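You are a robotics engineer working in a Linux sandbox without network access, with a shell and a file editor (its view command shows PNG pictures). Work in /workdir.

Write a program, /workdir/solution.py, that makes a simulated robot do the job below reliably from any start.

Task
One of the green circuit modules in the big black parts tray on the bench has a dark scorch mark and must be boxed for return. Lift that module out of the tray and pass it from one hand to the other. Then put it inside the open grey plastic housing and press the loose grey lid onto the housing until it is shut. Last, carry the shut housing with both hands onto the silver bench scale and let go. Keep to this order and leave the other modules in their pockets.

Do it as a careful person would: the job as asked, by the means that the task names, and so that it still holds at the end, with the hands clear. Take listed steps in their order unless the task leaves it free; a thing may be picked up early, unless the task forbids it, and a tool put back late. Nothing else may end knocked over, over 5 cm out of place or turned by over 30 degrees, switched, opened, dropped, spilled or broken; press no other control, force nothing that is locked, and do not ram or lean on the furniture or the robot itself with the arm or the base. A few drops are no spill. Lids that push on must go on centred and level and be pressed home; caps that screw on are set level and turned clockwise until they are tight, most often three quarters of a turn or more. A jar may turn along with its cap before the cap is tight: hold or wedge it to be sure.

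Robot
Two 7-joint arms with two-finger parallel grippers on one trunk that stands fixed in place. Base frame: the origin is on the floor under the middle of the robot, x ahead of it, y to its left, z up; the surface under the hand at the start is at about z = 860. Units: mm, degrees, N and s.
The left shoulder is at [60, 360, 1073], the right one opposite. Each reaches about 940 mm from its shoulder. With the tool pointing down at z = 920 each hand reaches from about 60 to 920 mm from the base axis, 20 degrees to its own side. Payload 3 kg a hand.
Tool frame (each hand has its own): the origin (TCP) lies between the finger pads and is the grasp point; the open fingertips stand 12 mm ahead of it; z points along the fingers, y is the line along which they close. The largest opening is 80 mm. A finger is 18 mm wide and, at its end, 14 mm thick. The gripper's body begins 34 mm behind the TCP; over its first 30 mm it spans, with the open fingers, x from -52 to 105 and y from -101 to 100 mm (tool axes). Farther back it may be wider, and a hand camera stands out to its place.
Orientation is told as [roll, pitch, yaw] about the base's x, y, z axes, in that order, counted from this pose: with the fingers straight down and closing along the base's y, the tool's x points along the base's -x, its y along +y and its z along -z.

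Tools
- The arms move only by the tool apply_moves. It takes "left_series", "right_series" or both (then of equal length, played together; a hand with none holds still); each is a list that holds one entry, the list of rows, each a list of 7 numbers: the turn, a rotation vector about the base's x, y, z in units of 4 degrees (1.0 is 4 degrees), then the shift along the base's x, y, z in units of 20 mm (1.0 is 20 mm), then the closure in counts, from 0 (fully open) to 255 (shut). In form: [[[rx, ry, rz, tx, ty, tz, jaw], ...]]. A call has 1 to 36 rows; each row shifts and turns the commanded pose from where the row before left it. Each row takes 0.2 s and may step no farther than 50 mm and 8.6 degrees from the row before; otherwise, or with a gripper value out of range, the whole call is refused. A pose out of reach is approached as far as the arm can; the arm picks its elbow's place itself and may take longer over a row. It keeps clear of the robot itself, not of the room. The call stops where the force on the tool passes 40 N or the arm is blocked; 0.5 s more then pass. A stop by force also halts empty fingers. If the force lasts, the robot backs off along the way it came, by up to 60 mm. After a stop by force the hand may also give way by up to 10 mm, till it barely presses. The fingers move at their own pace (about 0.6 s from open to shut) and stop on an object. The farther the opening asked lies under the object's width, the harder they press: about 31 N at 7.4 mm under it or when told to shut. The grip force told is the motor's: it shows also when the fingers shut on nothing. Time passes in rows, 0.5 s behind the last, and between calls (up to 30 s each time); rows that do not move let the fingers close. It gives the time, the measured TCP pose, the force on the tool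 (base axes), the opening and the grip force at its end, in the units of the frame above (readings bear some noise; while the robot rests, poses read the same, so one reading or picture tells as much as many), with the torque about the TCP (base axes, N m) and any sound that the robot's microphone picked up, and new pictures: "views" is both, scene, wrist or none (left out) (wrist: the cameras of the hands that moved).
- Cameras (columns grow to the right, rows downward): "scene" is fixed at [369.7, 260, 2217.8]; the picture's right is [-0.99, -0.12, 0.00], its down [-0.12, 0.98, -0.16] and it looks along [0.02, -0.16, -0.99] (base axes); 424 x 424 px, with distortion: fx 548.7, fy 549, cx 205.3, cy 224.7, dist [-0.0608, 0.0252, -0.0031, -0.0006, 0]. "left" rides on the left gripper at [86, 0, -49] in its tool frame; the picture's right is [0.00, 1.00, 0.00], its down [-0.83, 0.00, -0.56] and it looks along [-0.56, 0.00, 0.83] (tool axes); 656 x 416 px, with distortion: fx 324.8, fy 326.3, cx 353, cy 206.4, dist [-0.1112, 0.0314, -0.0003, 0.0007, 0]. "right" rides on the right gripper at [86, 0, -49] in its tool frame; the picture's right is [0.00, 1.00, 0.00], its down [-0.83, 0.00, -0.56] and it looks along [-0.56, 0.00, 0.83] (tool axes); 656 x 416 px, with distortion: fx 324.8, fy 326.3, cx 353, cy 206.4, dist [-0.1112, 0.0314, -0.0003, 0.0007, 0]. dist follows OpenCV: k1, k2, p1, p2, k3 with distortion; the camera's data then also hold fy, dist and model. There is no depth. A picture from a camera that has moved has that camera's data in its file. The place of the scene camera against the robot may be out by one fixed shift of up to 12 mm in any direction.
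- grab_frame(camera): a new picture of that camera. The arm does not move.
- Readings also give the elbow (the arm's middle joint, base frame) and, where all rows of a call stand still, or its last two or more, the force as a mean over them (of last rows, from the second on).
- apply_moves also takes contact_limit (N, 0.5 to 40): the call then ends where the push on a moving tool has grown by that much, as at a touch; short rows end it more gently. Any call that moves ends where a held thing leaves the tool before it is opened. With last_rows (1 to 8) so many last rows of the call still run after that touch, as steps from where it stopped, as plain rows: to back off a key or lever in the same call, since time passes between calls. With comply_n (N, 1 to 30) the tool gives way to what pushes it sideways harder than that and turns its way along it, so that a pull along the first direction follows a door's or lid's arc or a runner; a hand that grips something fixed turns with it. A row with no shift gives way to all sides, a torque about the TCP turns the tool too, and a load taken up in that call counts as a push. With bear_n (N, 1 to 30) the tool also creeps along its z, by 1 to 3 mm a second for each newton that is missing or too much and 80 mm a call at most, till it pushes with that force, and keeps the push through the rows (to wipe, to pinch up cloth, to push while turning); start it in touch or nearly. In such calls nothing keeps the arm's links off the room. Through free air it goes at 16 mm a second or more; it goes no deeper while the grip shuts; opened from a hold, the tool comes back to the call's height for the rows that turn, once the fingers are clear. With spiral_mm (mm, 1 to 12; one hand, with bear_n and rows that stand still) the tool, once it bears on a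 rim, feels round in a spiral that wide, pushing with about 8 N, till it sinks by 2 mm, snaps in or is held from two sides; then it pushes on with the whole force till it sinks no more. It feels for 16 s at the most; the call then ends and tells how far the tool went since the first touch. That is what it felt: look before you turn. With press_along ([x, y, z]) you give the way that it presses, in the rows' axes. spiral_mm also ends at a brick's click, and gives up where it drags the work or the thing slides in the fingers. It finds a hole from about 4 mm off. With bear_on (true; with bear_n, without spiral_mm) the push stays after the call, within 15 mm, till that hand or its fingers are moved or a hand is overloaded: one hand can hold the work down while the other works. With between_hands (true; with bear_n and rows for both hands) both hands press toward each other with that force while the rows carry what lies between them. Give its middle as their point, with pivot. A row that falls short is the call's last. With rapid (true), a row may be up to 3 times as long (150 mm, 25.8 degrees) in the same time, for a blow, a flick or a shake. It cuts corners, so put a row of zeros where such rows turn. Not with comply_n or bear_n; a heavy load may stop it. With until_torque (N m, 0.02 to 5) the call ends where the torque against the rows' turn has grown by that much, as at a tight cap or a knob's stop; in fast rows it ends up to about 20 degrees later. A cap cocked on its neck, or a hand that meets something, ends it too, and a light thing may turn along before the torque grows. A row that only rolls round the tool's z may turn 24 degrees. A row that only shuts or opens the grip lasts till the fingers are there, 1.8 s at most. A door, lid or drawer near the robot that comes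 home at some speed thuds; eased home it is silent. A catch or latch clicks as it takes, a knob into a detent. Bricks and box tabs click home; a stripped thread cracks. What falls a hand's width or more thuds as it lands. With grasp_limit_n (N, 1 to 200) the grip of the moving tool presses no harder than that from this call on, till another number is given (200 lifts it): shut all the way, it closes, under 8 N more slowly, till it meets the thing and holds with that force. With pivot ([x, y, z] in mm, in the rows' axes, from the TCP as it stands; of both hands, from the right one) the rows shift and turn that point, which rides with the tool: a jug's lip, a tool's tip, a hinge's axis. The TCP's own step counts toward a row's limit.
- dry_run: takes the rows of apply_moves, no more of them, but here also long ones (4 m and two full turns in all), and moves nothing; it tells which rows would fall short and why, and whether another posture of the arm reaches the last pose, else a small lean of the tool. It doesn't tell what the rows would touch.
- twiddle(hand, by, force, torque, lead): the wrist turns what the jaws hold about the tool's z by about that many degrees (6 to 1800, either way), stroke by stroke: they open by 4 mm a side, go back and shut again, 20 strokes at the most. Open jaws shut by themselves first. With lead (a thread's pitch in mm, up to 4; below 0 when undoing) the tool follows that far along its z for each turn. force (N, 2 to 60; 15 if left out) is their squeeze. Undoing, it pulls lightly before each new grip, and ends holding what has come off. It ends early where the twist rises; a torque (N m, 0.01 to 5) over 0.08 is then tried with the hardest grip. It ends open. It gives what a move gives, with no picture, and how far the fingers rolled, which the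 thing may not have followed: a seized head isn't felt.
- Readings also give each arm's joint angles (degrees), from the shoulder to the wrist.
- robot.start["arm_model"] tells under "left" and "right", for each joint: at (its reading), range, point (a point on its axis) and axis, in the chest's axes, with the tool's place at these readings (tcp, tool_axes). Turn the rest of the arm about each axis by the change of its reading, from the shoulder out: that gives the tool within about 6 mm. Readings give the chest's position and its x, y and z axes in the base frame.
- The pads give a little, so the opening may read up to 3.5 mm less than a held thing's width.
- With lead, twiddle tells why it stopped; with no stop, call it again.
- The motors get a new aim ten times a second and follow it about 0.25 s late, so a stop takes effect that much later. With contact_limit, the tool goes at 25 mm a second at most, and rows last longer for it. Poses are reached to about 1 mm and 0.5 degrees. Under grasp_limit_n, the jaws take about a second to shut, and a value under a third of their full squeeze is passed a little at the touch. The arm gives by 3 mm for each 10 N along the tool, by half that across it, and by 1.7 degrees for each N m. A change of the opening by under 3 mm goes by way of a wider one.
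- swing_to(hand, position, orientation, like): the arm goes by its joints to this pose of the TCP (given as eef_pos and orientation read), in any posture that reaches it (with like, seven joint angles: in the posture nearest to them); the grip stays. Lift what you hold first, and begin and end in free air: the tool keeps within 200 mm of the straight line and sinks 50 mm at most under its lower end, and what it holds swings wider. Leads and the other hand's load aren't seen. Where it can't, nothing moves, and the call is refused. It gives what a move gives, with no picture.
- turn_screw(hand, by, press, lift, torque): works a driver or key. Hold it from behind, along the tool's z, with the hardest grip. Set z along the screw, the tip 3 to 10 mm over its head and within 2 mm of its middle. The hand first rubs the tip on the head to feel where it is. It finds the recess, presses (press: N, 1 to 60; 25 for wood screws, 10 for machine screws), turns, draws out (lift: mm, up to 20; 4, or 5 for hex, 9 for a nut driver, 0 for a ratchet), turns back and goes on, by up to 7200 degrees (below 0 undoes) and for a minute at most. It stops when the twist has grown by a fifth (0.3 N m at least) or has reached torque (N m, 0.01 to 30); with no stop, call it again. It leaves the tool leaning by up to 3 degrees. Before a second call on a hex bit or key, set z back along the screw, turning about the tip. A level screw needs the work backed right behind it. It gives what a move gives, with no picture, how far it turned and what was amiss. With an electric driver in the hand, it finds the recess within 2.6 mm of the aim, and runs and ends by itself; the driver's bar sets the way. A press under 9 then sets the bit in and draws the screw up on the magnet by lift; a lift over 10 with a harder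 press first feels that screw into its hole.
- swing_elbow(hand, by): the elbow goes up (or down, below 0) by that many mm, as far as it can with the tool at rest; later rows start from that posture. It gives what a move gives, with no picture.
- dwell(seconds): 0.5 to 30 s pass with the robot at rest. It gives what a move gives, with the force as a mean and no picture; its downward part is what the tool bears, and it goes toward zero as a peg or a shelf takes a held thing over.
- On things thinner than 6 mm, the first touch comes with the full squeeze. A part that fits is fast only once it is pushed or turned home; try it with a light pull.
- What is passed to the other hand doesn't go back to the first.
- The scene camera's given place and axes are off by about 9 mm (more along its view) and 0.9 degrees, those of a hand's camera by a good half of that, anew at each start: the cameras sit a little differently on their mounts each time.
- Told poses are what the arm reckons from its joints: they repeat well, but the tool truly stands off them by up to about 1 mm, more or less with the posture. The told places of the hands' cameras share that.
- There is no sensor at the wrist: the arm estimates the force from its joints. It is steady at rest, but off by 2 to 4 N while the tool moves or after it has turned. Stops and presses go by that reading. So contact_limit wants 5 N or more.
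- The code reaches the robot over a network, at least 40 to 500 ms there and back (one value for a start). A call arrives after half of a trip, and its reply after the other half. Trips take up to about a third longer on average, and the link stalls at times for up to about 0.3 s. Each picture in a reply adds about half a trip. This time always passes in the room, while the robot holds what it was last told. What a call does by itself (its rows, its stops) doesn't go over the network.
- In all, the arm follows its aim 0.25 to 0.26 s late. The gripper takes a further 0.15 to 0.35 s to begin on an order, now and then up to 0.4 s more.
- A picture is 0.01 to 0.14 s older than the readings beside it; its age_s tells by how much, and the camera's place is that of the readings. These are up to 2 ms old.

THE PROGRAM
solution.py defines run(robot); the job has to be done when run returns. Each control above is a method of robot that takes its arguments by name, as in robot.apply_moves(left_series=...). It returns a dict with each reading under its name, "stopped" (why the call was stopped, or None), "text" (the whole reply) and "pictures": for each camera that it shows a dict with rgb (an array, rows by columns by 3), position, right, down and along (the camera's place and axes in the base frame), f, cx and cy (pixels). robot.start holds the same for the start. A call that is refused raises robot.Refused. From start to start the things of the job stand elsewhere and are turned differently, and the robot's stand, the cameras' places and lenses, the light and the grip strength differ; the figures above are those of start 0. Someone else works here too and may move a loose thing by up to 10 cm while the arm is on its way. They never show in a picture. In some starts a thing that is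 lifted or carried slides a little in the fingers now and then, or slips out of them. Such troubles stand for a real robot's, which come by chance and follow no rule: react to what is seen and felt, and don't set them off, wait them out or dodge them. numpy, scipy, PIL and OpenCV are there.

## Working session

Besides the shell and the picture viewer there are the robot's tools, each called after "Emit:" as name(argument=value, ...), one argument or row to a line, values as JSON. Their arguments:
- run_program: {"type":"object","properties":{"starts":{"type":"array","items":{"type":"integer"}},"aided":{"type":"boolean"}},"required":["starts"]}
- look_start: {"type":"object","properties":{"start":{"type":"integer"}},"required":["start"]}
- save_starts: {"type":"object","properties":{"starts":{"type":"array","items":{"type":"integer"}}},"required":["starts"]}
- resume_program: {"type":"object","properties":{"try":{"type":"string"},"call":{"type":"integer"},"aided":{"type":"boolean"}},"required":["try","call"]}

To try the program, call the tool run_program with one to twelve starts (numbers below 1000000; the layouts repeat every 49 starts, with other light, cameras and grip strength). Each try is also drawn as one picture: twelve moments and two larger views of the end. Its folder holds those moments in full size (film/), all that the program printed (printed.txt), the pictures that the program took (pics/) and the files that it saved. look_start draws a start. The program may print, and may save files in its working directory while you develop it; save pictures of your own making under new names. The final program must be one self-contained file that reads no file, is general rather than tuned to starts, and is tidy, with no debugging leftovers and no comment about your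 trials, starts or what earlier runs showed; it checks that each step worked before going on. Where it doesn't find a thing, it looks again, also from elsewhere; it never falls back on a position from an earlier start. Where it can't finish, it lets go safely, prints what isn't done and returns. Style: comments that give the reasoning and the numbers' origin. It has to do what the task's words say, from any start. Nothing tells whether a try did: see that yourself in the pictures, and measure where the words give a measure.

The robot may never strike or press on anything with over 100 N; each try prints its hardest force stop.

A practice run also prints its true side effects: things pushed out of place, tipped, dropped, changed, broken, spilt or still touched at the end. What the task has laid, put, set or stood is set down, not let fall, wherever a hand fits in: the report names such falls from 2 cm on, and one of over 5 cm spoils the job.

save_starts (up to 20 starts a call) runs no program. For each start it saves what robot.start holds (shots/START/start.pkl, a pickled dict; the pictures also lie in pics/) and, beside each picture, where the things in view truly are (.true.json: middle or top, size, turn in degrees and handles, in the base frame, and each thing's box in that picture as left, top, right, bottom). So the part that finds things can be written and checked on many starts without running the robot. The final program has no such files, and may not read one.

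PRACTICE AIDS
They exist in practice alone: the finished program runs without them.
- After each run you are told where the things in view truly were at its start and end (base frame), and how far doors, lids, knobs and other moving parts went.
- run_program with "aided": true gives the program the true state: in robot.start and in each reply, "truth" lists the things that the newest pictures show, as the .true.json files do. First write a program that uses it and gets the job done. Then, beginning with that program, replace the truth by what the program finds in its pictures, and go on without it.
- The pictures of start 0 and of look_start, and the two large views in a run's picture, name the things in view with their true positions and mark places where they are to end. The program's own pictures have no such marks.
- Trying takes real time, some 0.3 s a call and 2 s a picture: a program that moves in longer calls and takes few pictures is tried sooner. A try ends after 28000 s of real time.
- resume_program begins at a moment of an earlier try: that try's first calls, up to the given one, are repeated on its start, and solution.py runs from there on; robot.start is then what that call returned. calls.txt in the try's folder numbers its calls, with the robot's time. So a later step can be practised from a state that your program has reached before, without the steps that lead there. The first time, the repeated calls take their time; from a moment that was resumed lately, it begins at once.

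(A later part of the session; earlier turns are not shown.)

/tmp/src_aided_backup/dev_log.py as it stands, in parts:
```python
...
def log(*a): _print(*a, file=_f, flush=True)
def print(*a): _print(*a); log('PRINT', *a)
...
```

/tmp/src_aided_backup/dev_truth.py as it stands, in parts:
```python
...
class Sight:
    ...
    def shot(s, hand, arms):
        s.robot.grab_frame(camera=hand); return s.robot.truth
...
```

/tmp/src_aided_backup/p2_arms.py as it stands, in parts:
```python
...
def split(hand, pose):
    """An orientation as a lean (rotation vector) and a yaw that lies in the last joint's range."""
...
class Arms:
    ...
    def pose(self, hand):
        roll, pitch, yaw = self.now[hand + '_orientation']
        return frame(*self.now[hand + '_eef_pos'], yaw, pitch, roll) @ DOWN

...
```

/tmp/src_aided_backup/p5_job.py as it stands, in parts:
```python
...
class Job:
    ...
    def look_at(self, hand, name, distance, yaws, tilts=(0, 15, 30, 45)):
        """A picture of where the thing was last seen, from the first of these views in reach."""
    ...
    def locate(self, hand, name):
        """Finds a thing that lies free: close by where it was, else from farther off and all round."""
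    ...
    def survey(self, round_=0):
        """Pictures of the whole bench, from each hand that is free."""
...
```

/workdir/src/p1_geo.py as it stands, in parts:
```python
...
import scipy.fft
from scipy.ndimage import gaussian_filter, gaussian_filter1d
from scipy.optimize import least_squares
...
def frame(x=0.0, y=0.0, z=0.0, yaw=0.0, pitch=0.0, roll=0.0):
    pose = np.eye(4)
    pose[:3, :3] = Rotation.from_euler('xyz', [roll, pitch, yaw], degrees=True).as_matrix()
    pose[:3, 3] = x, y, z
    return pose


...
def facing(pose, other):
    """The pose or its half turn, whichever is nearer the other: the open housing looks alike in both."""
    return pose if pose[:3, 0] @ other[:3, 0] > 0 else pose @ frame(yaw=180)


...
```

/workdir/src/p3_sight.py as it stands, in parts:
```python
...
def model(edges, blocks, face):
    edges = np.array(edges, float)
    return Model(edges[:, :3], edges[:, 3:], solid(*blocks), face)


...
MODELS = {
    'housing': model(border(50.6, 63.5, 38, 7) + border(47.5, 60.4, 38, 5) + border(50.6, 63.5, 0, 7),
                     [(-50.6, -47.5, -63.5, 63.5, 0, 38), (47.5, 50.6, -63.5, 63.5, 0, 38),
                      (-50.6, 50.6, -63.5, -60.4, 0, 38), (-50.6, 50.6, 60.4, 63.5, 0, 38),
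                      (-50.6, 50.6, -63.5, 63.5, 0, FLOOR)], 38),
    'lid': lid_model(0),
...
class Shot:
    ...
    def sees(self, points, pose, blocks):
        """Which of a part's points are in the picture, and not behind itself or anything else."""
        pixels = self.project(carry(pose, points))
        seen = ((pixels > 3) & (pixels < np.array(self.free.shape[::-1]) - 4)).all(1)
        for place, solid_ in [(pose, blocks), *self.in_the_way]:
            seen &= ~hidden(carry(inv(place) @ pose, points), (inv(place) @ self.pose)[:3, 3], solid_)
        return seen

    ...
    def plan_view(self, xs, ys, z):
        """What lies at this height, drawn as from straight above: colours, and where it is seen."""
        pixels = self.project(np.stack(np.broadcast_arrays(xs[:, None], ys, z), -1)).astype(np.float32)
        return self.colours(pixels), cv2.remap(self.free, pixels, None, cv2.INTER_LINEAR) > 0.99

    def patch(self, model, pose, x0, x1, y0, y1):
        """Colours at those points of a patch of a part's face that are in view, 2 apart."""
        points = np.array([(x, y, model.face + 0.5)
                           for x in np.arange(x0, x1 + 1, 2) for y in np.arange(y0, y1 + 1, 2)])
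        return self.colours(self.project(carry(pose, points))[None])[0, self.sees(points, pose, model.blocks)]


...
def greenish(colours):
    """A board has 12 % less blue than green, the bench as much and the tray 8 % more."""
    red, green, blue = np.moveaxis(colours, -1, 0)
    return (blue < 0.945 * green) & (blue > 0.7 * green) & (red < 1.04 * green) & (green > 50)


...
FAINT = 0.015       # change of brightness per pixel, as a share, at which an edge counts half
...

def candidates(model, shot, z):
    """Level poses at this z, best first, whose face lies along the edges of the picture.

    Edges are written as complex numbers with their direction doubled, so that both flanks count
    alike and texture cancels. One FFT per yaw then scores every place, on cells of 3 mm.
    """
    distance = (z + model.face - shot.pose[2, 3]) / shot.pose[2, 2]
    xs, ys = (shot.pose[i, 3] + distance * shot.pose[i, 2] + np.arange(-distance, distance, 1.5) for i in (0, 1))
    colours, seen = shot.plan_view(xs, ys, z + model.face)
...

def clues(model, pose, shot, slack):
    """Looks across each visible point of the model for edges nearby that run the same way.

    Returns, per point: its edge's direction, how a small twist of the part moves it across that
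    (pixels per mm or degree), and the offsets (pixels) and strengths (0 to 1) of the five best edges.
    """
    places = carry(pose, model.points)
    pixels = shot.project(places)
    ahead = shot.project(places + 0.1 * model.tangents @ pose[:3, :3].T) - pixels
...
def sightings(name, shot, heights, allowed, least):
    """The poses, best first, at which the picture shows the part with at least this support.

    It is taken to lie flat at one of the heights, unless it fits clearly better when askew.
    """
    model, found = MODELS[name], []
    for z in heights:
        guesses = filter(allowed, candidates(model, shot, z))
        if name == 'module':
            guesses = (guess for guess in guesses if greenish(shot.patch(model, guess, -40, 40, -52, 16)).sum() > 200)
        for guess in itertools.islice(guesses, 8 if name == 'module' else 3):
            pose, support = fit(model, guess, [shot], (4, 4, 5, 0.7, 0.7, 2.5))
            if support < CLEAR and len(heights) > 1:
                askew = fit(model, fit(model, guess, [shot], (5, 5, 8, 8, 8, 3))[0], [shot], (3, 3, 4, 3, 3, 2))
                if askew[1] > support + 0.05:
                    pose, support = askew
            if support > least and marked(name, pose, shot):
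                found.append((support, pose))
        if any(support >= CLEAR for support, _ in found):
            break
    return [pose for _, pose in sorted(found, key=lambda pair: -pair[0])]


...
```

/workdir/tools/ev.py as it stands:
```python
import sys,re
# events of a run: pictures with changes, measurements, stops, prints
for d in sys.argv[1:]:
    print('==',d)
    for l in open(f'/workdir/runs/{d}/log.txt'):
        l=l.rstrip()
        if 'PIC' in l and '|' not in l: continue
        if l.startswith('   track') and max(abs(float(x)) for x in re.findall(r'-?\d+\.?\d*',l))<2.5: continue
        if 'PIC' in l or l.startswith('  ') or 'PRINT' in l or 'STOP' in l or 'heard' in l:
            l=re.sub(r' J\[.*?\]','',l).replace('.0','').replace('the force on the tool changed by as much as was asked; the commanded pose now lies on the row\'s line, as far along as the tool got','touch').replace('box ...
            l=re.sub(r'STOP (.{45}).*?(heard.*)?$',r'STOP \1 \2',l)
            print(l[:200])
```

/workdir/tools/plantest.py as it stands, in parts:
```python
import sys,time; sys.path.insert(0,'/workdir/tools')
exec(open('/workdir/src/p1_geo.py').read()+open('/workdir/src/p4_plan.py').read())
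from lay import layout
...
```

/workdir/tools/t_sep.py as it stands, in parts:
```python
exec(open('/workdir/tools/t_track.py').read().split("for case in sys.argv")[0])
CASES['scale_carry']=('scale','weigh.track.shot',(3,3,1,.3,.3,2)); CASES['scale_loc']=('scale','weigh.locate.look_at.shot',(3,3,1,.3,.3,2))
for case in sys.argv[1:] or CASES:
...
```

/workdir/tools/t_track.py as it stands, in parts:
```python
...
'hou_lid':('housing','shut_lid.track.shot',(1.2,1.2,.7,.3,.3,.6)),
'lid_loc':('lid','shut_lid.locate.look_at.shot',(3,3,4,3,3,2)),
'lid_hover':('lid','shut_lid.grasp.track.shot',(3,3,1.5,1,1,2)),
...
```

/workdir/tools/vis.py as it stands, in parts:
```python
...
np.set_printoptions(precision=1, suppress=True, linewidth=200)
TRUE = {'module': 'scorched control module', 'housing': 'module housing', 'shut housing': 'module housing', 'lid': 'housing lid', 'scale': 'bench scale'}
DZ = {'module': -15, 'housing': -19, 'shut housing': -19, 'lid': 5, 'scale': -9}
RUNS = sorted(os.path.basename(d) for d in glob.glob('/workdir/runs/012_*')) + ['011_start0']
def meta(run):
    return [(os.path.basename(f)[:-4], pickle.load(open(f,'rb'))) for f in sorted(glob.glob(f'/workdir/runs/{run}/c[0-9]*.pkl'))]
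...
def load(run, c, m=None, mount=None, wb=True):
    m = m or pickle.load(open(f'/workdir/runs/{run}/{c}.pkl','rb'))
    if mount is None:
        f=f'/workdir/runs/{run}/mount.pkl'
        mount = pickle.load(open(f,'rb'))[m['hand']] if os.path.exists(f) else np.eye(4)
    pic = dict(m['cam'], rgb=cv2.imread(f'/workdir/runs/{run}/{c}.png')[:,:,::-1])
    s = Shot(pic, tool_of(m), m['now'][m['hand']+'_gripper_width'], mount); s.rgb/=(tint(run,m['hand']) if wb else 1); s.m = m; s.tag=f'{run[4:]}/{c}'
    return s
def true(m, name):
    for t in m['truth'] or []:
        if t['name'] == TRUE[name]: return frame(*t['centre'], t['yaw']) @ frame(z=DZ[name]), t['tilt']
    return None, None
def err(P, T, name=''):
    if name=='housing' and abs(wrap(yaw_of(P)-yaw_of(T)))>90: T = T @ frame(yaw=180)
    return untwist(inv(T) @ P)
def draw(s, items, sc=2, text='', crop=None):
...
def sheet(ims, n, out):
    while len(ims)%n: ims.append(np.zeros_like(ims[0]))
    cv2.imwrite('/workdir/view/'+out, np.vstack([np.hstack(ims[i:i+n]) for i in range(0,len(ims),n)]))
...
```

```bash
cd /workdir; cut -c1-230 runs/012_start20/log.txt | sed 's/ J\[[^]]*\]//g' | head -30; python3 tools/ev.py 012_start20 | tail -22
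```

```text
1 t2 get_bearings.survey.jaws 6 l [517, 214, 1196] F[0, 0, 0] w79.9 r [546, -176, 1116] F[0, 0, 0] w79.9  
2 t3 get_bearings.survey.fly.move 4 l [481, 300, 1257] F[1, -1, -1] w79.9 r [481, -131, 1257] F[0, 1, 0] w79.9  
3 PIC left get_bearings.survey.shot  | module ([634.0, 137.0, 924.0], 0.0, 0) | housing ([400.0, -3.0, 879.0], -90.0, 0) | scale ([388.0, 179.0, 869.0], 103.0, 0) | lid ([400.0, -130.0, 913.0], -90.0, 0) | tape ([380.0, -130.0, 88
4 PIC right get_bearings.survey.shot 
5 t6 get_bearings.look_at.travel.park.fly.move 7 l [419, 530, 1113] F[0, 0, 0] w79.9  
6 t7 get_bearings.look_at.travel.fly.move 6 r [378, -3, 1061] F[1, 0, -1] w79.9  
7 PIC right get_bearings.look_at.shot 
8 t11 get_bearings.look_at.travel.fly.move 16 r [411, 57, 1011] F[-2, -1, -1] w79.9  
9 PIC right get_bearings.look_at.shot 
10 t15 get_bearings.look_at.travel.fly.move 16 r [408, -5, 1063] F[-5, -1, -3] w79.9  
11 PIC right get_bearings.look_at.shot 
12 t20 get_bearings.look_at.travel.fly.move 24 r [447, 37, 1001] F[-1, 1, 0] w79.9  
13 PIC right get_bearings.look_at.shot 
14 t25 get_bearings.look_at.travel.park.fly.move 14 r [420, -500, 1112] F[-1, 0, 0] w79.9  
15 t28 get_bearings.look_at.travel.fly.move 12 l [376, -3, 1062] F[0, 0, 0] w79.9  
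16 PIC left get_bearings.look_at.shot 
17 t32 get_bearings.look_at.travel.fly.move 16 l [412, -64, 1011] F[0, -3, 0] w79.9  
18 PIC left get_bearings.look_at.shot 
19 t36 get_bearings.look_at.travel.fly.move 16 l [407, -2, 1064] F[-2, -5, 2] w79.9  
20 PIC left get_bearings.look_at.shot 
21 t41 get_bearings.look_at.travel.fly.move 24 l [446, -43, 1000] F[1, -2, 0] w79.9  
22 PIC left get_bearings.look_at.shot 
23 t44 box_module.locate.look_at.travel.fly.move 10 l [462, -4, 1010] F[1, -1, 0] w79.9  
24 PIC left box_module.locate.look_at.shot 
25 t50 box_module.make_room.grasp.jaws 6 l [462, -3, 1010] F[1, -1, 0] w23.9  
26 t54 box_module.make_room.grasp.travel.fly.move 18 l [338, -3, 986] F[-1, -5, 2] w23.9  
27 PIC left box_module.make_room.grasp.track.shot 
   track housing [0. 0. 0. 0. 0. 0.]
28 t56 box_module.make_room.grasp.move 5 l [337, -2, 924] F[-2, -4, 2] w23.9  
29 t57 box_module.make_room.grasp.feel 6 l [338, -3, 896] F[1, 0, 0] w23.9  
== 012_start20
3 PIC left get_bearings.survey  | module ([634, 137, 924], 0, 0) | housing ([400, -3, 879], -90, 0) | scale ([388, 179, 869], 103, 0) | lid ([400, -130, 913], -90, 0) | tape ([380, -130, 884], -90, 0)
36 PIC left make_room.loc  | housing ([412, 9, 879], -90, 0)
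47 PIC left pass_over.in_hand  | module ([409, -1, 959], -89, 0)
   held module off [-0.2 -0.9 -0.5] yaw 0.5 tilt 0 0.3
51 PIC right pass_over.track  | module ([409, -1, 959], -90, 0)
58 PIC right put_module_in.track  | module ([416, 10, 977], -89, 15)
   held module off [-0.1  1.1 -0.3] yaw 0.3 tilt 15 15.6
65 PIC right loc  | module ([412, 10, 879], -90, 0)
78 PIC right shut_lid.track  | lid ([352, 9, 981], -91, 0)
   held lid off [ 0.8 -0.3 -0.8] yaw -0.9 tilt 0 0
84 t162 shut_lid.feel 5 r [460, -31, 909] F[1, -1, 1] w43.3 STOP stopped in row 5 (right hand): touch stopped  
89 t171 shut_lid.feel 8 r [413, 5, 917] F[-2, 1, 2] w0 STOP stopped in row 8 (right hand): touch heard: s 
94 PIC left weigh.loc  | module ([417, 5, 879], -90, 0) | housing ([419, 3, 879], -91, 0) | lid ([419, 3, 896], -91, 0)
PRINT setback: there is no room to work at the housing
PRINT setback: there is no room to work at the housing
PRINT setback: there is no room to work at the housing
```

```bash
cd /workdir; rm -f view/*.png; cat > /tmp/a.py <<'E'
exec(open('/workdir/tools/vis.py').read())
run='012_start20'; ims=[]
for c,m in meta(run):
    if m['where']!='get_bearings.look_at.shot': continue
    s=load(run,c,m,np.eye(4)); T,_=true(m,'housing')
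    C=[p for p in candidates(MODELS['housing'],s,860)][:6]
    print(c,[(err(p,T,'housing')[[0,1,5]].round(), round(fit(MODELS['housing'],p,[s],(4,4,5,.7,.7,2.5))[1],2)) for p in C[:4]], 'true', round(fit(MODELS['housing'],T,[s],(4,4,5,.7,.7,2.5))[1],2))
    ims.append(draw(s,[(MODELS['housing'],C[0],(0,255,0))],0.75))
sheet(ims,3,'s20.png')
E
python3 /tmp/a.py
```

```text
c007 [(array([ 10., -11.,  90.]), np.float64(0.62)), (array([127.,  34.,  90.]), np.float64(0.22)), (array([-59., 163.,  90.]), np.float64(0.26)), (array([127., -11.,  90.]), np.float64(0.36))] true 0.81
c009 [(array([-18.,  -6., -87.]), np.float64(0.39)), (array([-21.,   3.,  90.]), np.float64(0.39)), (array([ 15., -78.,  90.]), np.float64(0.25)), (array([-15., -75.,  90.]), np.float64(0.2))] true 0.82
c011 [(array([138., -61.,  90.]), np.float64(0.26)), (array([-6.,  1., -0.]), np.float64(0.86)), (array([138., -31.,  90.]), np.float64(0.36)), (array([-150.,   -5.,   -0.]), np.float64(0.21))] true 0.86
c013 [(array([12.,  6., 90.]), np.float64(0.47)), (array([-30.,   6.,  90.]), np.float64(0.43)), (array([-126.,    3.,   -0.]), np.float64(0.27)), (array([-126.,   30.,   -0.]), np.float64(0.35))] true 0.82
c016 [(array([ 16., -12.,  90.]), np.float64(0.52)), (array([-17., -12.,  90.]), np.float64(0.46)), (array([136.,  30.,  90.]), np.float64(0.25)), (array([133., -15.,  90.]), np.float64(0.4))] true 0.81
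c018 [(array([14.,  8., 90.]), np.float64(0.43)), (array([-19.,   8.,  90.]), np.float64(0.44)), (array([ 11., -73.,  90.]), np.float64(0.25)), (array([-125.,   -8.,   -0.]), np.float64(0.31))] true 0.8
c020 [(array([ 11., -60.,  90.]), np.float64(0.28)), (array([-19., -60.,  90.]), np.float64(0.29)), (array([131., -27.,  90.]), np.float64(0.3)), (array([14., 21., 90.]), np.float64(0.52))] true 0.79
c022 [(array([15.,  7., 90.]), np.float64(0.43)), (array([132., -71.,  90.]), np.float64(0.24)), (array([135., -26.,  90.]), np.float64(0.5)), (array([ 21., -10.,  87.]), np.float64(0.43))] true 0.84
```

View /workdir/view/s20.png

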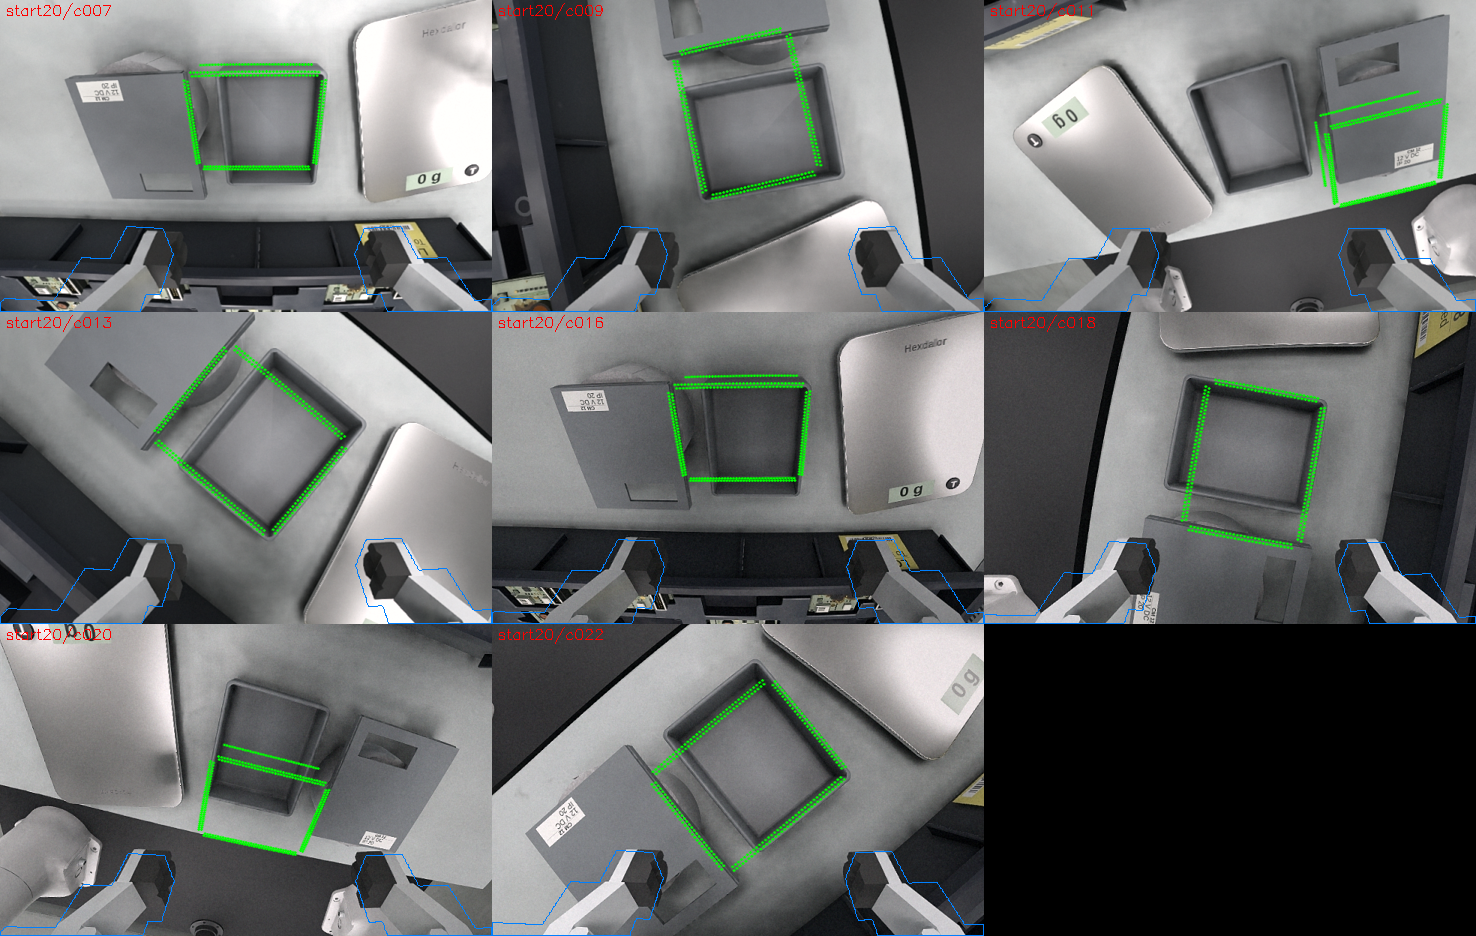

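```bash
cd /workdir; rm -f view/*.png; cat > /tmp/a.py <<'E'
exec(open('/workdir/tools/vis.py').read())
run='012_start20'; ims=[]
for c in ('c007','c020','c022'):
    s=load(run,c,None,np.eye(4)); T,_=true(s.m,'housing'); model=MODELS['housing']; z=860
    xs=T[0,3]+np.arange(-150,150,1.5); ys=T[1,3]+np.arange(-200,200,1.5)
    colours, seen = s.plan_view(xs, ys, z + model.face)
    dx, dy = np.gradient(np.log(cv2.GaussianBlur(colours.mean(-1), (0, 0), 0.8) + 15))
    slope = (dx + 1j * dy) * cv2.erode(seen.astype(np.uint8), np.ones((5, 5)))
    f0 = slope ** 2 / (np.abs(slope) ** 2 + FAINT ** 2)
    f = (gaussian_filter(f0, 1.0) - gaussian_filter(f0, 5.0))
    g=lambda a: cv2.cvtColor(np.clip(128+127*a.real,0,255).astype(np.uint8),cv2.COLOR_GRAY2BGR)
    ims+=[cv2.resize(i,None,fx=2,fy=2,interpolation=0) for i in (np.clip(colours[...,::-1],0,255).astype(np.uint8),g(f0),g(f*1.5))]
sheet(ims,3,'s20.png')
E
python3 /tmp/a.py
```

```text
(no output)
```

View /workdir/view/s20.png

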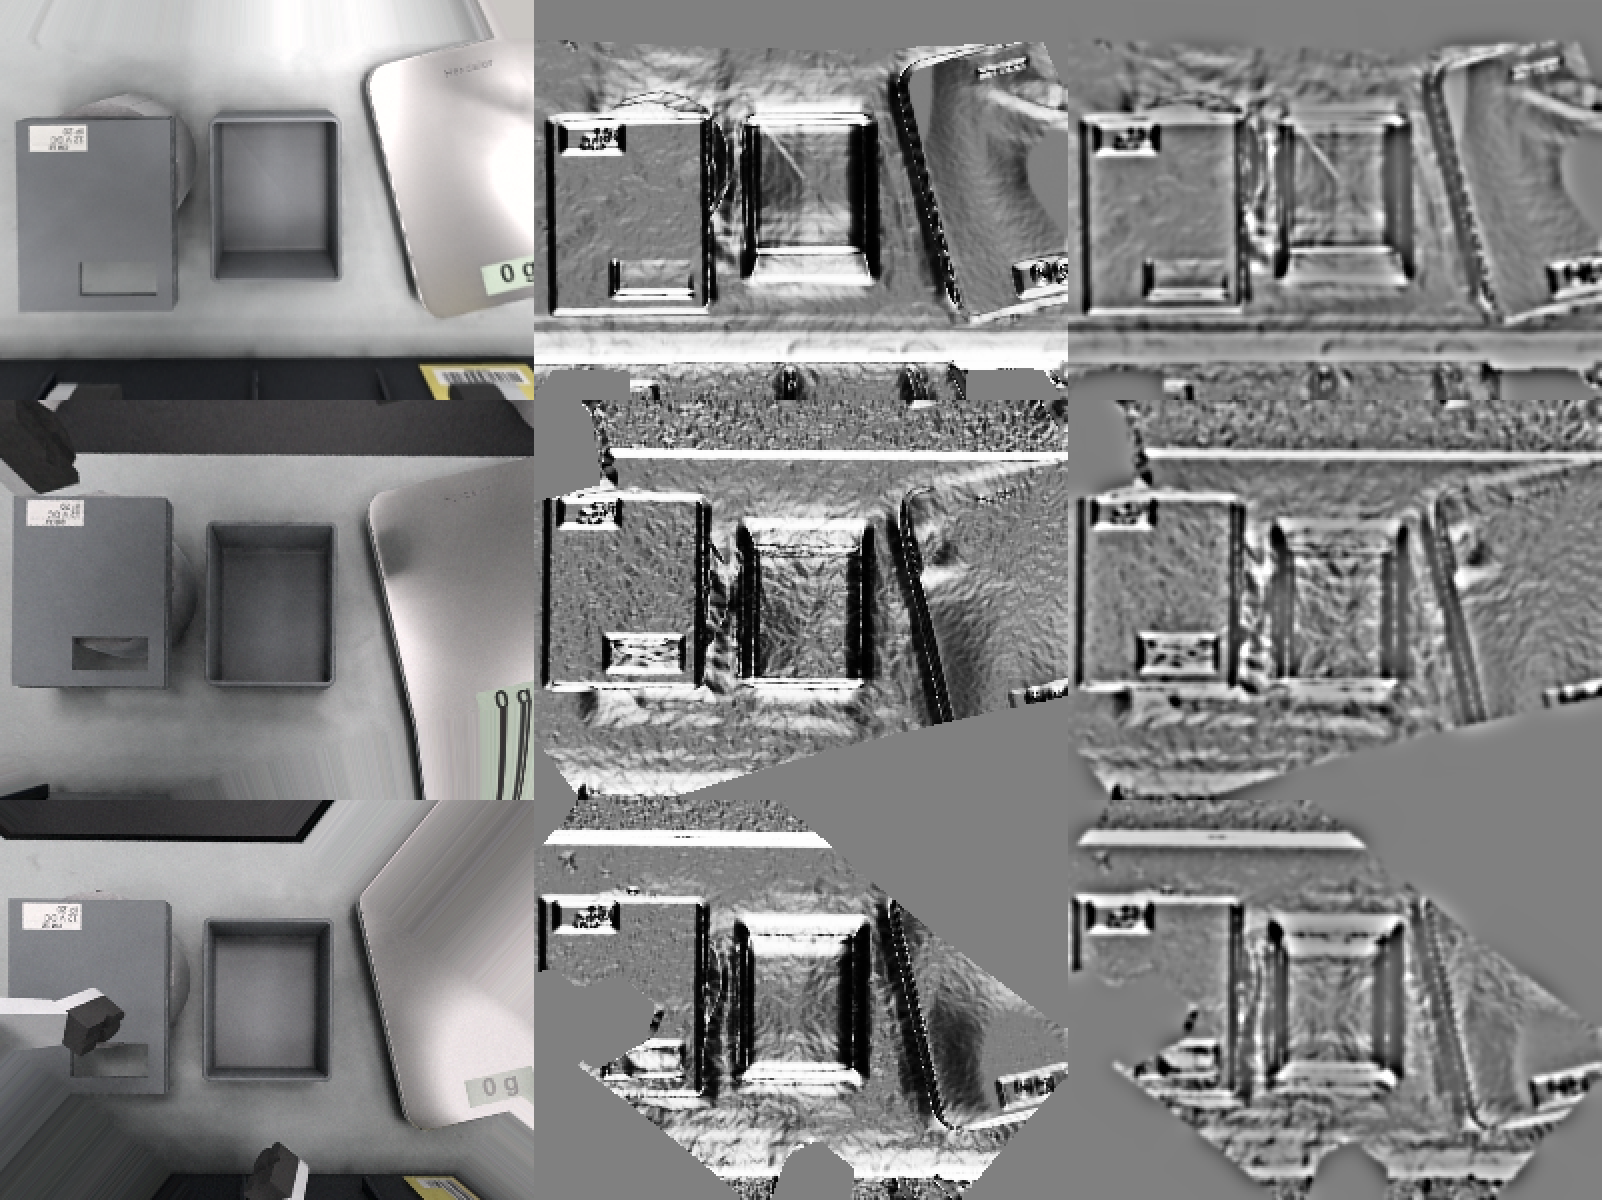

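```bash
cd /workdir; cat > tools/t_cand.py <<'E'
exec(open('/workdir/tools/vis.py').read())
def cands(model, shot, z, var):
    distance = (z + model.face - shot.pose[2, 3]) / shot.pose[2, 2]
    xs, ys = (shot.pose[i, 3] + distance * shot.pose[i, 2] + np.arange(-distance, distance, 1.5) for i in (0, 1))
    colours, seen = shot.plan_view(xs, ys, z + model.face)
    L=np.log(colours.mean(-1)+15); faint,sub,hp=var[:3]
    G=cv2.GaussianBlur(L,(0,0),0.8)
    if sub: G=G-cv2.GaussianBlur(L,(0,0),sub)
    dx,dy=np.gradient(G)
    slope = (dx + 1j * dy) * cv2.erode(seen.astype(np.uint8), np.ones((5, 5)))
    field = slope ** 2 / (np.abs(slope) ** 2 + faint ** 2)
    if len(var)>3:
        mag=np.abs(slope).astype(np.float32); u=slope/(mag+1e-9); I,J=np.indices(mag.shape)
        nb=[cv2.remap(mag,(J+k*u.imag).astype(np.float32),(I+k*u.real).astype(np.float32),cv2.INTER_LINEAR) for k in (-1,1)]
        field=field*(mag>=np.maximum(*nb))
    field = (gaussian_filter(field, var[3] if len(var)>3 else 1.0) - (gaussian_filter(field, hp) if hp else 0))[::2, ::2]
    shape = [scipy.fft.next_fast_len(size + 47) for size in field.shape]
    spectrum = scipy.fft.fft2(field.astype(np.complex64), shape)
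    on_face = model.points[:, 2] == model.face
    places, tangents = (v[on_face, 0] + 1j * v[on_face, 1] for v in (model.points, model.tangents))
    best, best_yaw = np.zeros(field.shape, np.float32), np.zeros(field.shape)
    for yaw in range(0, 360, 3):
        turn = np.exp(1j * np.radians(yaw))
        template = np.zeros(shape, np.complex64)
        cells = -places * turn / 3
        np.add.at(template, (np.rint(cells.real).astype(int), np.rint(cells.imag).astype(int)), -np.conj(tangents * turn) ** 2)
        score = scipy.fft.ifft2(spectrum * scipy.fft.fft2(template)).real[:len(best), :len(best.T)]
        best_yaw[score > best] = yaw
        best = np.maximum(best, score)
    peaks = np.argwhere((best == cv2.dilate(best, np.ones((9, 9)))) & (best > 0) & seen[::2, ::2])
    return [(best[i,j],frame(xs[2 * i], ys[2 * j], z, best_yaw[i, j])) for i, j in sorted(peaks, key=lambda p: -best[tuple(p)])[:60]]
VARS=eval(sys.argv[1])
CASES=[('housing','get_bearings.look_at.shot',4),('housing','get_bearings.survey.shot',1),('lid','get_bearings.survey.shot',1),('scale','get_bearings.survey.shot',1),('module','get_bearings.survey.shot',1),('lid','shut_lid.locate.look_at.shot',1),('scale','weigh.locate.look_at.shot',1),('shut housing','weigh.locate.look_at.shot',1),('module','box_module.locate.look_at.shot',2),('housing','box_module.locate.look_at.shot',2)]
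for name,where,every in CASES:
    R={v:[] for v in VARS}; k=0
    for run in RUNS:
        ms=meta(run); mx=[t for t in (true(m,'module')[0] for c,m in ms) if t is not None][0][0,3]
        for c,m in ms:
            if m['where']!=where: continue
            T,tl=true(m,name)
            if T is None or tl: continue
            s=load(run,c,m,np.eye(4) if 'get_b' in where else None); M=MODELS[name]
            if s.sees(M.points[M.points[:,2]==M.face],T,M.blocks[:1]*0).mean()<0.9: continue
            if name=='shut housing':
                L,ltl=true(m,'lid')
                if L is None or ltl: continue
                T=facing(T,L)
            k+=1
            if k%every and not (run.endswith('20') and name=='housing'): continue
            for v in VARS:
                C=cands(M,s,T[2,3],v)
                if name=='module': C=[(q,p) for q,p in C if greenish(s.patch(M,p,-40,40,-52,16)).sum()>200]
                else: C=[(q,p) for q,p in C if p[0,3]<mx-94-30 or p[1,3]>400]
                ok=[np.linalg.norm(err(p,T,name)[:2])<14 and abs(err(p,T,name)[5])<5 for q,p in C]
                if any(ok):
                    i=ok.index(True); rest=[q for (q,p),o in zip(C,ok) if not o]; R[v].append((i,C[i][0]/(rest[0] if rest else 1)))
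                else: R[v].append((99,0))
    print(name,where.split('.')[-3:-1],len(R[VARS[0]]))
    for v in VARS:
        a=np.array(R[v]); print('    ',v,'worst ranks',np.sort(a[:,0])[::-1][:5].astype(int),'ratio min %.2f med %.2f'%(a[:,1].min(),np.median(a[:,1])),flush=True)
E
(timeout 560 python3 tools/t_cand.py "[(0.015,0,5),(0.05,0,5),(0.02,2.5,5)]" > /tmp/o1 &  timeout 560 python3 tools/t_cand.py "[(0.015,0,0,1.2),(0.03,0,0,1.2),(0.02,0,5,1.2)]" > /tmp/o2; wait); paste <(cut -c1-80 /tmp/o1) <(cut -c1-90 /tmp/o2) | column -t -s$'\t'
```

```text
bash: column: command not found
```

```bash
paste /tmp/o1 /tmp/o2 | sed 's/worst ranks//g; s/ratio //g'
```

```text
housing ['get_bearings', 'look_at'] 32	housing ['get_bearings', 'look_at'] 32
     (0.015, 0, 5)  [99  5  5  3  3] min 0.00 med 1.27	     (0.015, 0, 0, 1.2)  [99  1  1  0  0] min 0.00 med 1.93
     (0.05, 0, 5)  [99 99 99 99 99] min 0.00 med 1.48	     (0.03, 0, 0, 1.2)  [99 99  1  1  1] min 0.00 med 1.89
     (0.02, 2.5, 5)  [99 99  7  2  2] min 0.00 med 1.31	     (0.02, 0, 5, 1.2)  [99 99 99 99 99] min 0.00 med 1.38
housing ['get_bearings', 'survey'] 26	housing ['get_bearings', 'survey'] 26
     (0.015, 0, 5)  [99 10  3  1  1] min 0.00 med 1.25	     (0.015, 0, 0, 1.2)  [99  0  0  0  0] min 0.00 med 1.76
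     (0.05, 0, 5)  [99  2  1  0  0] min 0.00 med 1.34	     (0.03, 0, 0, 1.2)  [99  0  0  0  0] min 0.00 med 1.78
     (0.02, 2.5, 5)  [99 99  0  0  0] min 0.00 med 1.43	     (0.02, 0, 5, 1.2)  [0 0 0 0 0] min 1.03 med 1.38
lid ['get_bearings', 'survey'] 16	lid ['get_bearings', 'survey'] 16
     (0.015, 0, 5)  [99 99  2  0  0] min 0.00 med 1.51	     (0.015, 0, 0, 1.2)  [99  7  2  0  0] min 0.00 med 1.30
     (0.05, 0, 5)  [99 99 19  2  1] min 0.00 med 1.15	     (0.03, 0, 0, 1.2)  [99 99  7  1  0] min 0.00 med 1.18
     (0.02, 2.5, 5)  [99 99 14  0  0] min 0.00 med 1.72	     (0.02, 0, 5, 1.2)  [99 99  8  0  0] min 0.00 med 1.39
scale ['get_bearings', 'survey'] 15	scale ['get_bearings', 'survey'] 15
     (0.015, 0, 5)  [99  0  0  0  0] min 0.00 med 1.65	     (0.015, 0, 0, 1.2)  [99  0  0  0  0] min 0.00 med 1.55
     (0.05, 0, 5)  [17  1  0  0  0] min 0.44 med 1.48	     (0.03, 0, 0, 1.2)  [99  0  0  0  0] min 0.00 med 1.42
     (0.02, 2.5, 5)  [99  0  0  0  0] min 0.00 med 1.62	     (0.02, 0, 5, 1.2)  [99  0  0  0  0] min 0.00 med 1.46
module ['get_bearings', 'survey'] 3	module ['get_bearings', 'survey'] 3
     (0.015, 0, 5)  [0 0 0] min 1.22 med 1.23	     (0.015, 0, 0, 1.2)  [99  0  0] min 0.00 med 1.32
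     (0.05, 0, 5)  [0 0 0] min 1.22 med 1.27	     (0.03, 0, 0, 1.2)  [0 0 0] min 1.05 med 1.31
     (0.02, 2.5, 5)  [0 0 0] min 1.20 med 1.25	     (0.02, 0, 5, 1.2)  [99  0  0] min 0.00 med 1.19
lid ['locate', 'look_at'] 10	lid ['locate', 'look_at'] 10
     (0.015, 0, 5)  [0 0 0 0 0] min 1.56 med 1.87	     (0.015, 0, 0, 1.2)  [0 0 0 0 0] min 1.22 med 2.00
     (0.05, 0, 5)  [2 0 0 0 0] min 0.86 med 1.52	     (0.03, 0, 0, 1.2)  [0 0 0 0 0] min 1.09 med 1.88
     (0.02, 2.5, 5)  [0 0 0 0 0] min 1.41 med 1.83	     (0.02, 0, 5, 1.2)  [0 0 0 0 0] min 1.48 med 1.82
scale ['locate', 'look_at'] 21	scale ['locate', 'look_at'] 21
     (0.015, 0, 5)  [0 0 0 0 0] min 1.25 med 1.81	     (0.015, 0, 0, 1.2)  [0 0 0 0 0] min 1.45 med 1.92
     (0.05, 0, 5)  [0 0 0 0 0] min 1.35 med 1.82	     (0.03, 0, 0, 1.2)  [0 0 0 0 0] min 1.46 med 1.84
     (0.02, 2.5, 5)  [0 0 0 0 0] min 1.54 med 1.82	     (0.02, 0, 5, 1.2)  [0 0 0 0 0] min 1.46 med 1.88
shut housing ['locate', 'look_at'] 26	shut housing ['locate', 'look_at'] 26
     (0.015, 0, 5)  [0 0 0 0 0] min 1.07 med 2.03	     (0.015, 0, 0, 1.2)  [0 0 0 0 0] min 1.29 med 1.93
     (0.05, 0, 5)  [2 0 0 0 0] min 0.98 med 1.83	     (0.03, 0, 0, 1.2)  [0 0 0 0 0] min 1.23 med 1.98
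     (0.02, 2.5, 5)  [0 0 0 0 0] min 1.18 med 2.00	     (0.02, 0, 5, 1.2)  [0 0 0 0 0] min 1.12 med 1.97
module ['locate', 'look_at'] 17	module ['locate', 'look_at'] 17
     (0.015, 0, 5)  [0 0 0 0 0] min 1.04 med 1.52	     (0.015, 0, 0, 1.2)  [0 0 0 0 0] min 1.34 med 1.60
     (0.05, 0, 5)  [0 0 0 0 0] min 1.11 med 1.62	     (0.03, 0, 0, 1.2)  [0 0 0 0 0] min 1.37 med 1.66
     (0.02, 2.5, 5)  [0 0 0 0 0] min 1.21 med 1.60	     (0.02, 0, 5, 1.2)  [0 0 0 0 0] min 1.26 med 1.56
housing ['locate', 'look_at'] 22	housing ['locate', 'look_at'] 22
     (0.015, 0, 5)  [0 0 0 0 0] min 1.01 med 1.44	     (0.015, 0, 0, 1.2)  [0 0 0 0 0] min 1.34 med 2.22
     (0.05, 0, 5)  [0 0 0 0 0] min 1.22 med 1.51	     (0.03, 0, 0, 1.2)  [0 0 0 0 0] min 1.35 med 2.28
     (0.02, 2.5, 5)  [99  0  0  0  0] min 0.00 med 1.24	     (0.02, 0, 5, 1.2)  [0 0 0 0 0] min 1.03 med 1.42
```

```bash
cd /workdir; python3 - <<'E'
p='src/p3_sight.py'; s=open(p).read()
a=s.index('def candidates('); b=s.index('def clues(')
s=s[:a]+'''def edge_field(colours, seen):
    """Thin edges as complex numbers, the direction doubled: both flanks count alike, texture cancels."""
    dx, dy = np.gradient(np.log(cv2.GaussianBlur(colours.mean(-1), (0, 0), 0.8) + 15))
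    slope = (dx + 1j * dy) * cv2.erode(seen.astype(np.uint8), np.ones((5, 5)))
    size = np.abs(slope)
    across = np.array([dx, dy]) / (size + 1e-9)
    crest = size >= np.maximum(*(map_coordinates(size, np.indices(size.shape) + way * across, order=1)
                                 for way in (-1, 1)))
    return gaussian_filter(crest * slope ** 2 / (size ** 2 + FAINT ** 2), 1.2)


def candidates(model, shot, z):
    """Level poses at this z, best first, whose face lies along the edges of the picture.

    One FFT per yaw scores every place, on cells of 3 mm. Each quarter turn keeps its own peaks,
    since a rectangle scores fairly well when turned by that much.
    """
    distance = (z + model.face - shot.pose[2, 3]) / shot.pose[2, 2]
    xs, ys = (shot.pose[i, 3] + distance * shot.pose[i, 2] + np.arange(-distance, distance, 1.5) for i in (0, 1))
    colours, seen = shot.plan_view(xs, ys, z + model.face)
    field = edge_field(colours, seen)[::2, ::2].astype(np.complex64)
    shape = [scipy.fft.next_fast_len(size + 47) for size in field.shape]    # room for the largest part
    spectrum = scipy.fft.fft2(field, shape)
    on_face = model.points[:, 2] == model.face
    places, tangents = (v[on_face, 0] + 1j * v[on_face, 1] for v in (model.points, model.tangents))

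    def scores(yaw):
        turn = np.exp(1j * np.radians(yaw))
        template = np.zeros(shape, np.complex64)
        cells = -places * turn / 3
        np.add.at(template, (np.rint(cells.real).astype(int), np.rint(cells.imag).astype(int)),
                  -np.conj(tangents * turn) ** 2)
        return scipy.fft.ifft2(spectrum * scipy.fft.fft2(template)).real[:len(field), :len(field.T)]
    peaks = []
    for yaws in np.arange(-45, 315, 3).reshape(4, -1):
        maps = np.array([scores(yaw) for yaw in yaws])
        best = maps.max(0) * seen[::2, ::2]
        peaks += [(best[i, j], xs[2 * i], ys[2 * j], z, yaws[maps[:, i, j].argmax()])
                  for i, j in np.argwhere((best == cv2.dilate(best, np.ones((11, 11)))) & (best > 0))]
    return (frame(*peak[1:]) for peak in sorted(peaks, reverse=True))


'''+s[b:]
s=s.replace("itertools.islice(guesses, 8 if name == 'module' else 3)","itertools.islice(guesses, 12 if name == 'module' else 6)")
open(p,'w').write(s)
p='src/p1_geo.py'; s=open(p).read()
s=s.replace("import gaussian_filter, gaussian_filter1d","import gaussian_filter, gaussian_filter1d, map_coordinates")
open(p,'w').write(s)
E
cat > tools/t_find.py <<'E'
exec(open('/workdir/tools/vis.py').read())
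CASES=[('housing','get_bearings.look_at.shot',4),('housing','get_bearings.survey.shot',1),('lid','get_bearings.survey.shot',1),('scale','get_bearings.survey.shot',1),('module','get_bearings.survey.shot',1),('lid','shut_lid.locate.look_at.shot',1),('scale','weigh.locate.look_at.shot',1),('shut housing','weigh.locate.look_at.shot',1),('module','box_module.locate.look_at.shot',2),('housing','box_module.locate.look_at.shot',2)]
_fit=fit; Q={}
def fit(*a):
    r=_fit(*a); Q[r[0].tobytes()]=r[1]; return r
for name,where,every in CASES[int(sys.argv[1])::2]:
    k=0; G=[];B=[];t=time.time()
    for run in RUNS:
        ms=meta(run); mx=[t for t in (true(m,'module')[0] for c,m in ms) if t is not None][0][0,3]
        for c,m in ms:
            if m['where']!=where: continue
            T,tl=true(m,name)
            if T is None or tl: continue
            s=load(run,c,m,np.eye(4) if 'get_b' in where and name=='housing' else None); M=MODELS[name]
            if s.sees(M.points[M.points[:,2]==M.face],T,M.blocks[:1]*0).mean()<0.8: continue
            if name=='shut housing':
                L,ltl=true(m,'lid')
                if L is None or ltl: continue
                T=facing(T,L)
            k+=1
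            if k%every and not (run.endswith('20') and name=='housing'): continue
            C=sightings(name,s,[T[2,3]],lambda p: name=='module' or p[0,3]<mx-94-30 or p[1,3]>400,0.3)
            ok=[np.linalg.norm(err(p,T,name)[:2])<14 and abs(err(p,T,name)[5])<5 for p in C]; q=[Q[p.tobytes()] for p in C]
            G.append(max([a for a,o in zip(q,ok) if o],default=0)); B.append(max([a for a,o in zip(q,ok) if not o],default=0))
            if G[-1]<B[-1]+0.05: print('    MISS',s.tag,name,round(G[-1],2),round(B[-1],2))
    print(name,where.split('.')[-3:-1],len(G),'good',(np.sort(G)[:4]*100).astype(int),int(np.median(G)*100),'bad',(np.sort(B)[-4:]*100).astype(int),'%.1fs'%((time.time()-t)/len(G)),flush=True)
E
(python3 tools/t_find.py 0 > /tmp/o1 & python3 tools/t_find.py 1 > /tmp/o2; wait); cat /tmp/o1 /tmp/o2
```

```text
housing ['get_bearings', 'look_at'] 32 good [74 75 76 78] 81 bad [49 51 52 62] 1.6s
    MISS start40/c003 lid 0 0.42
lid ['get_bearings', 'survey'] 16 good [ 0 48 62 64] 71 bad [43 43 44 46] 2.1s
module ['get_bearings', 'survey'] 4 good [55 63 63 65] 63 bad [ 0  0  0 36] 4.1s
scale ['locate', 'look_at'] 21 good [54 55 58 59] 72 bad [ 0  0 52 56] 1.7s
module ['locate', 'look_at'] 17 good [63 64 64 64] 71 bad [0 0 0 0] 3.1s
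housing ['get_bearings', 'survey'] 26 good [52 58 62 64] 69 bad [48 51 52 52] 2.2s
scale ['get_bearings', 'survey'] 15 good [56 63 63 64] 69 bad [ 0  0  0 30] 1.8s
lid ['locate', 'look_at'] 10 good [55 68 70 72] 73 bad [32 34 36 42] 1.7s
shut housing ['locate', 'look_at'] 26 good [59 60 60 62] 74 bad [46 46 50 50] 1.9s
housing ['locate', 'look_at'] 22 good [75 75 77 80] 84 bad [48 48 48 56] 1.5s
```

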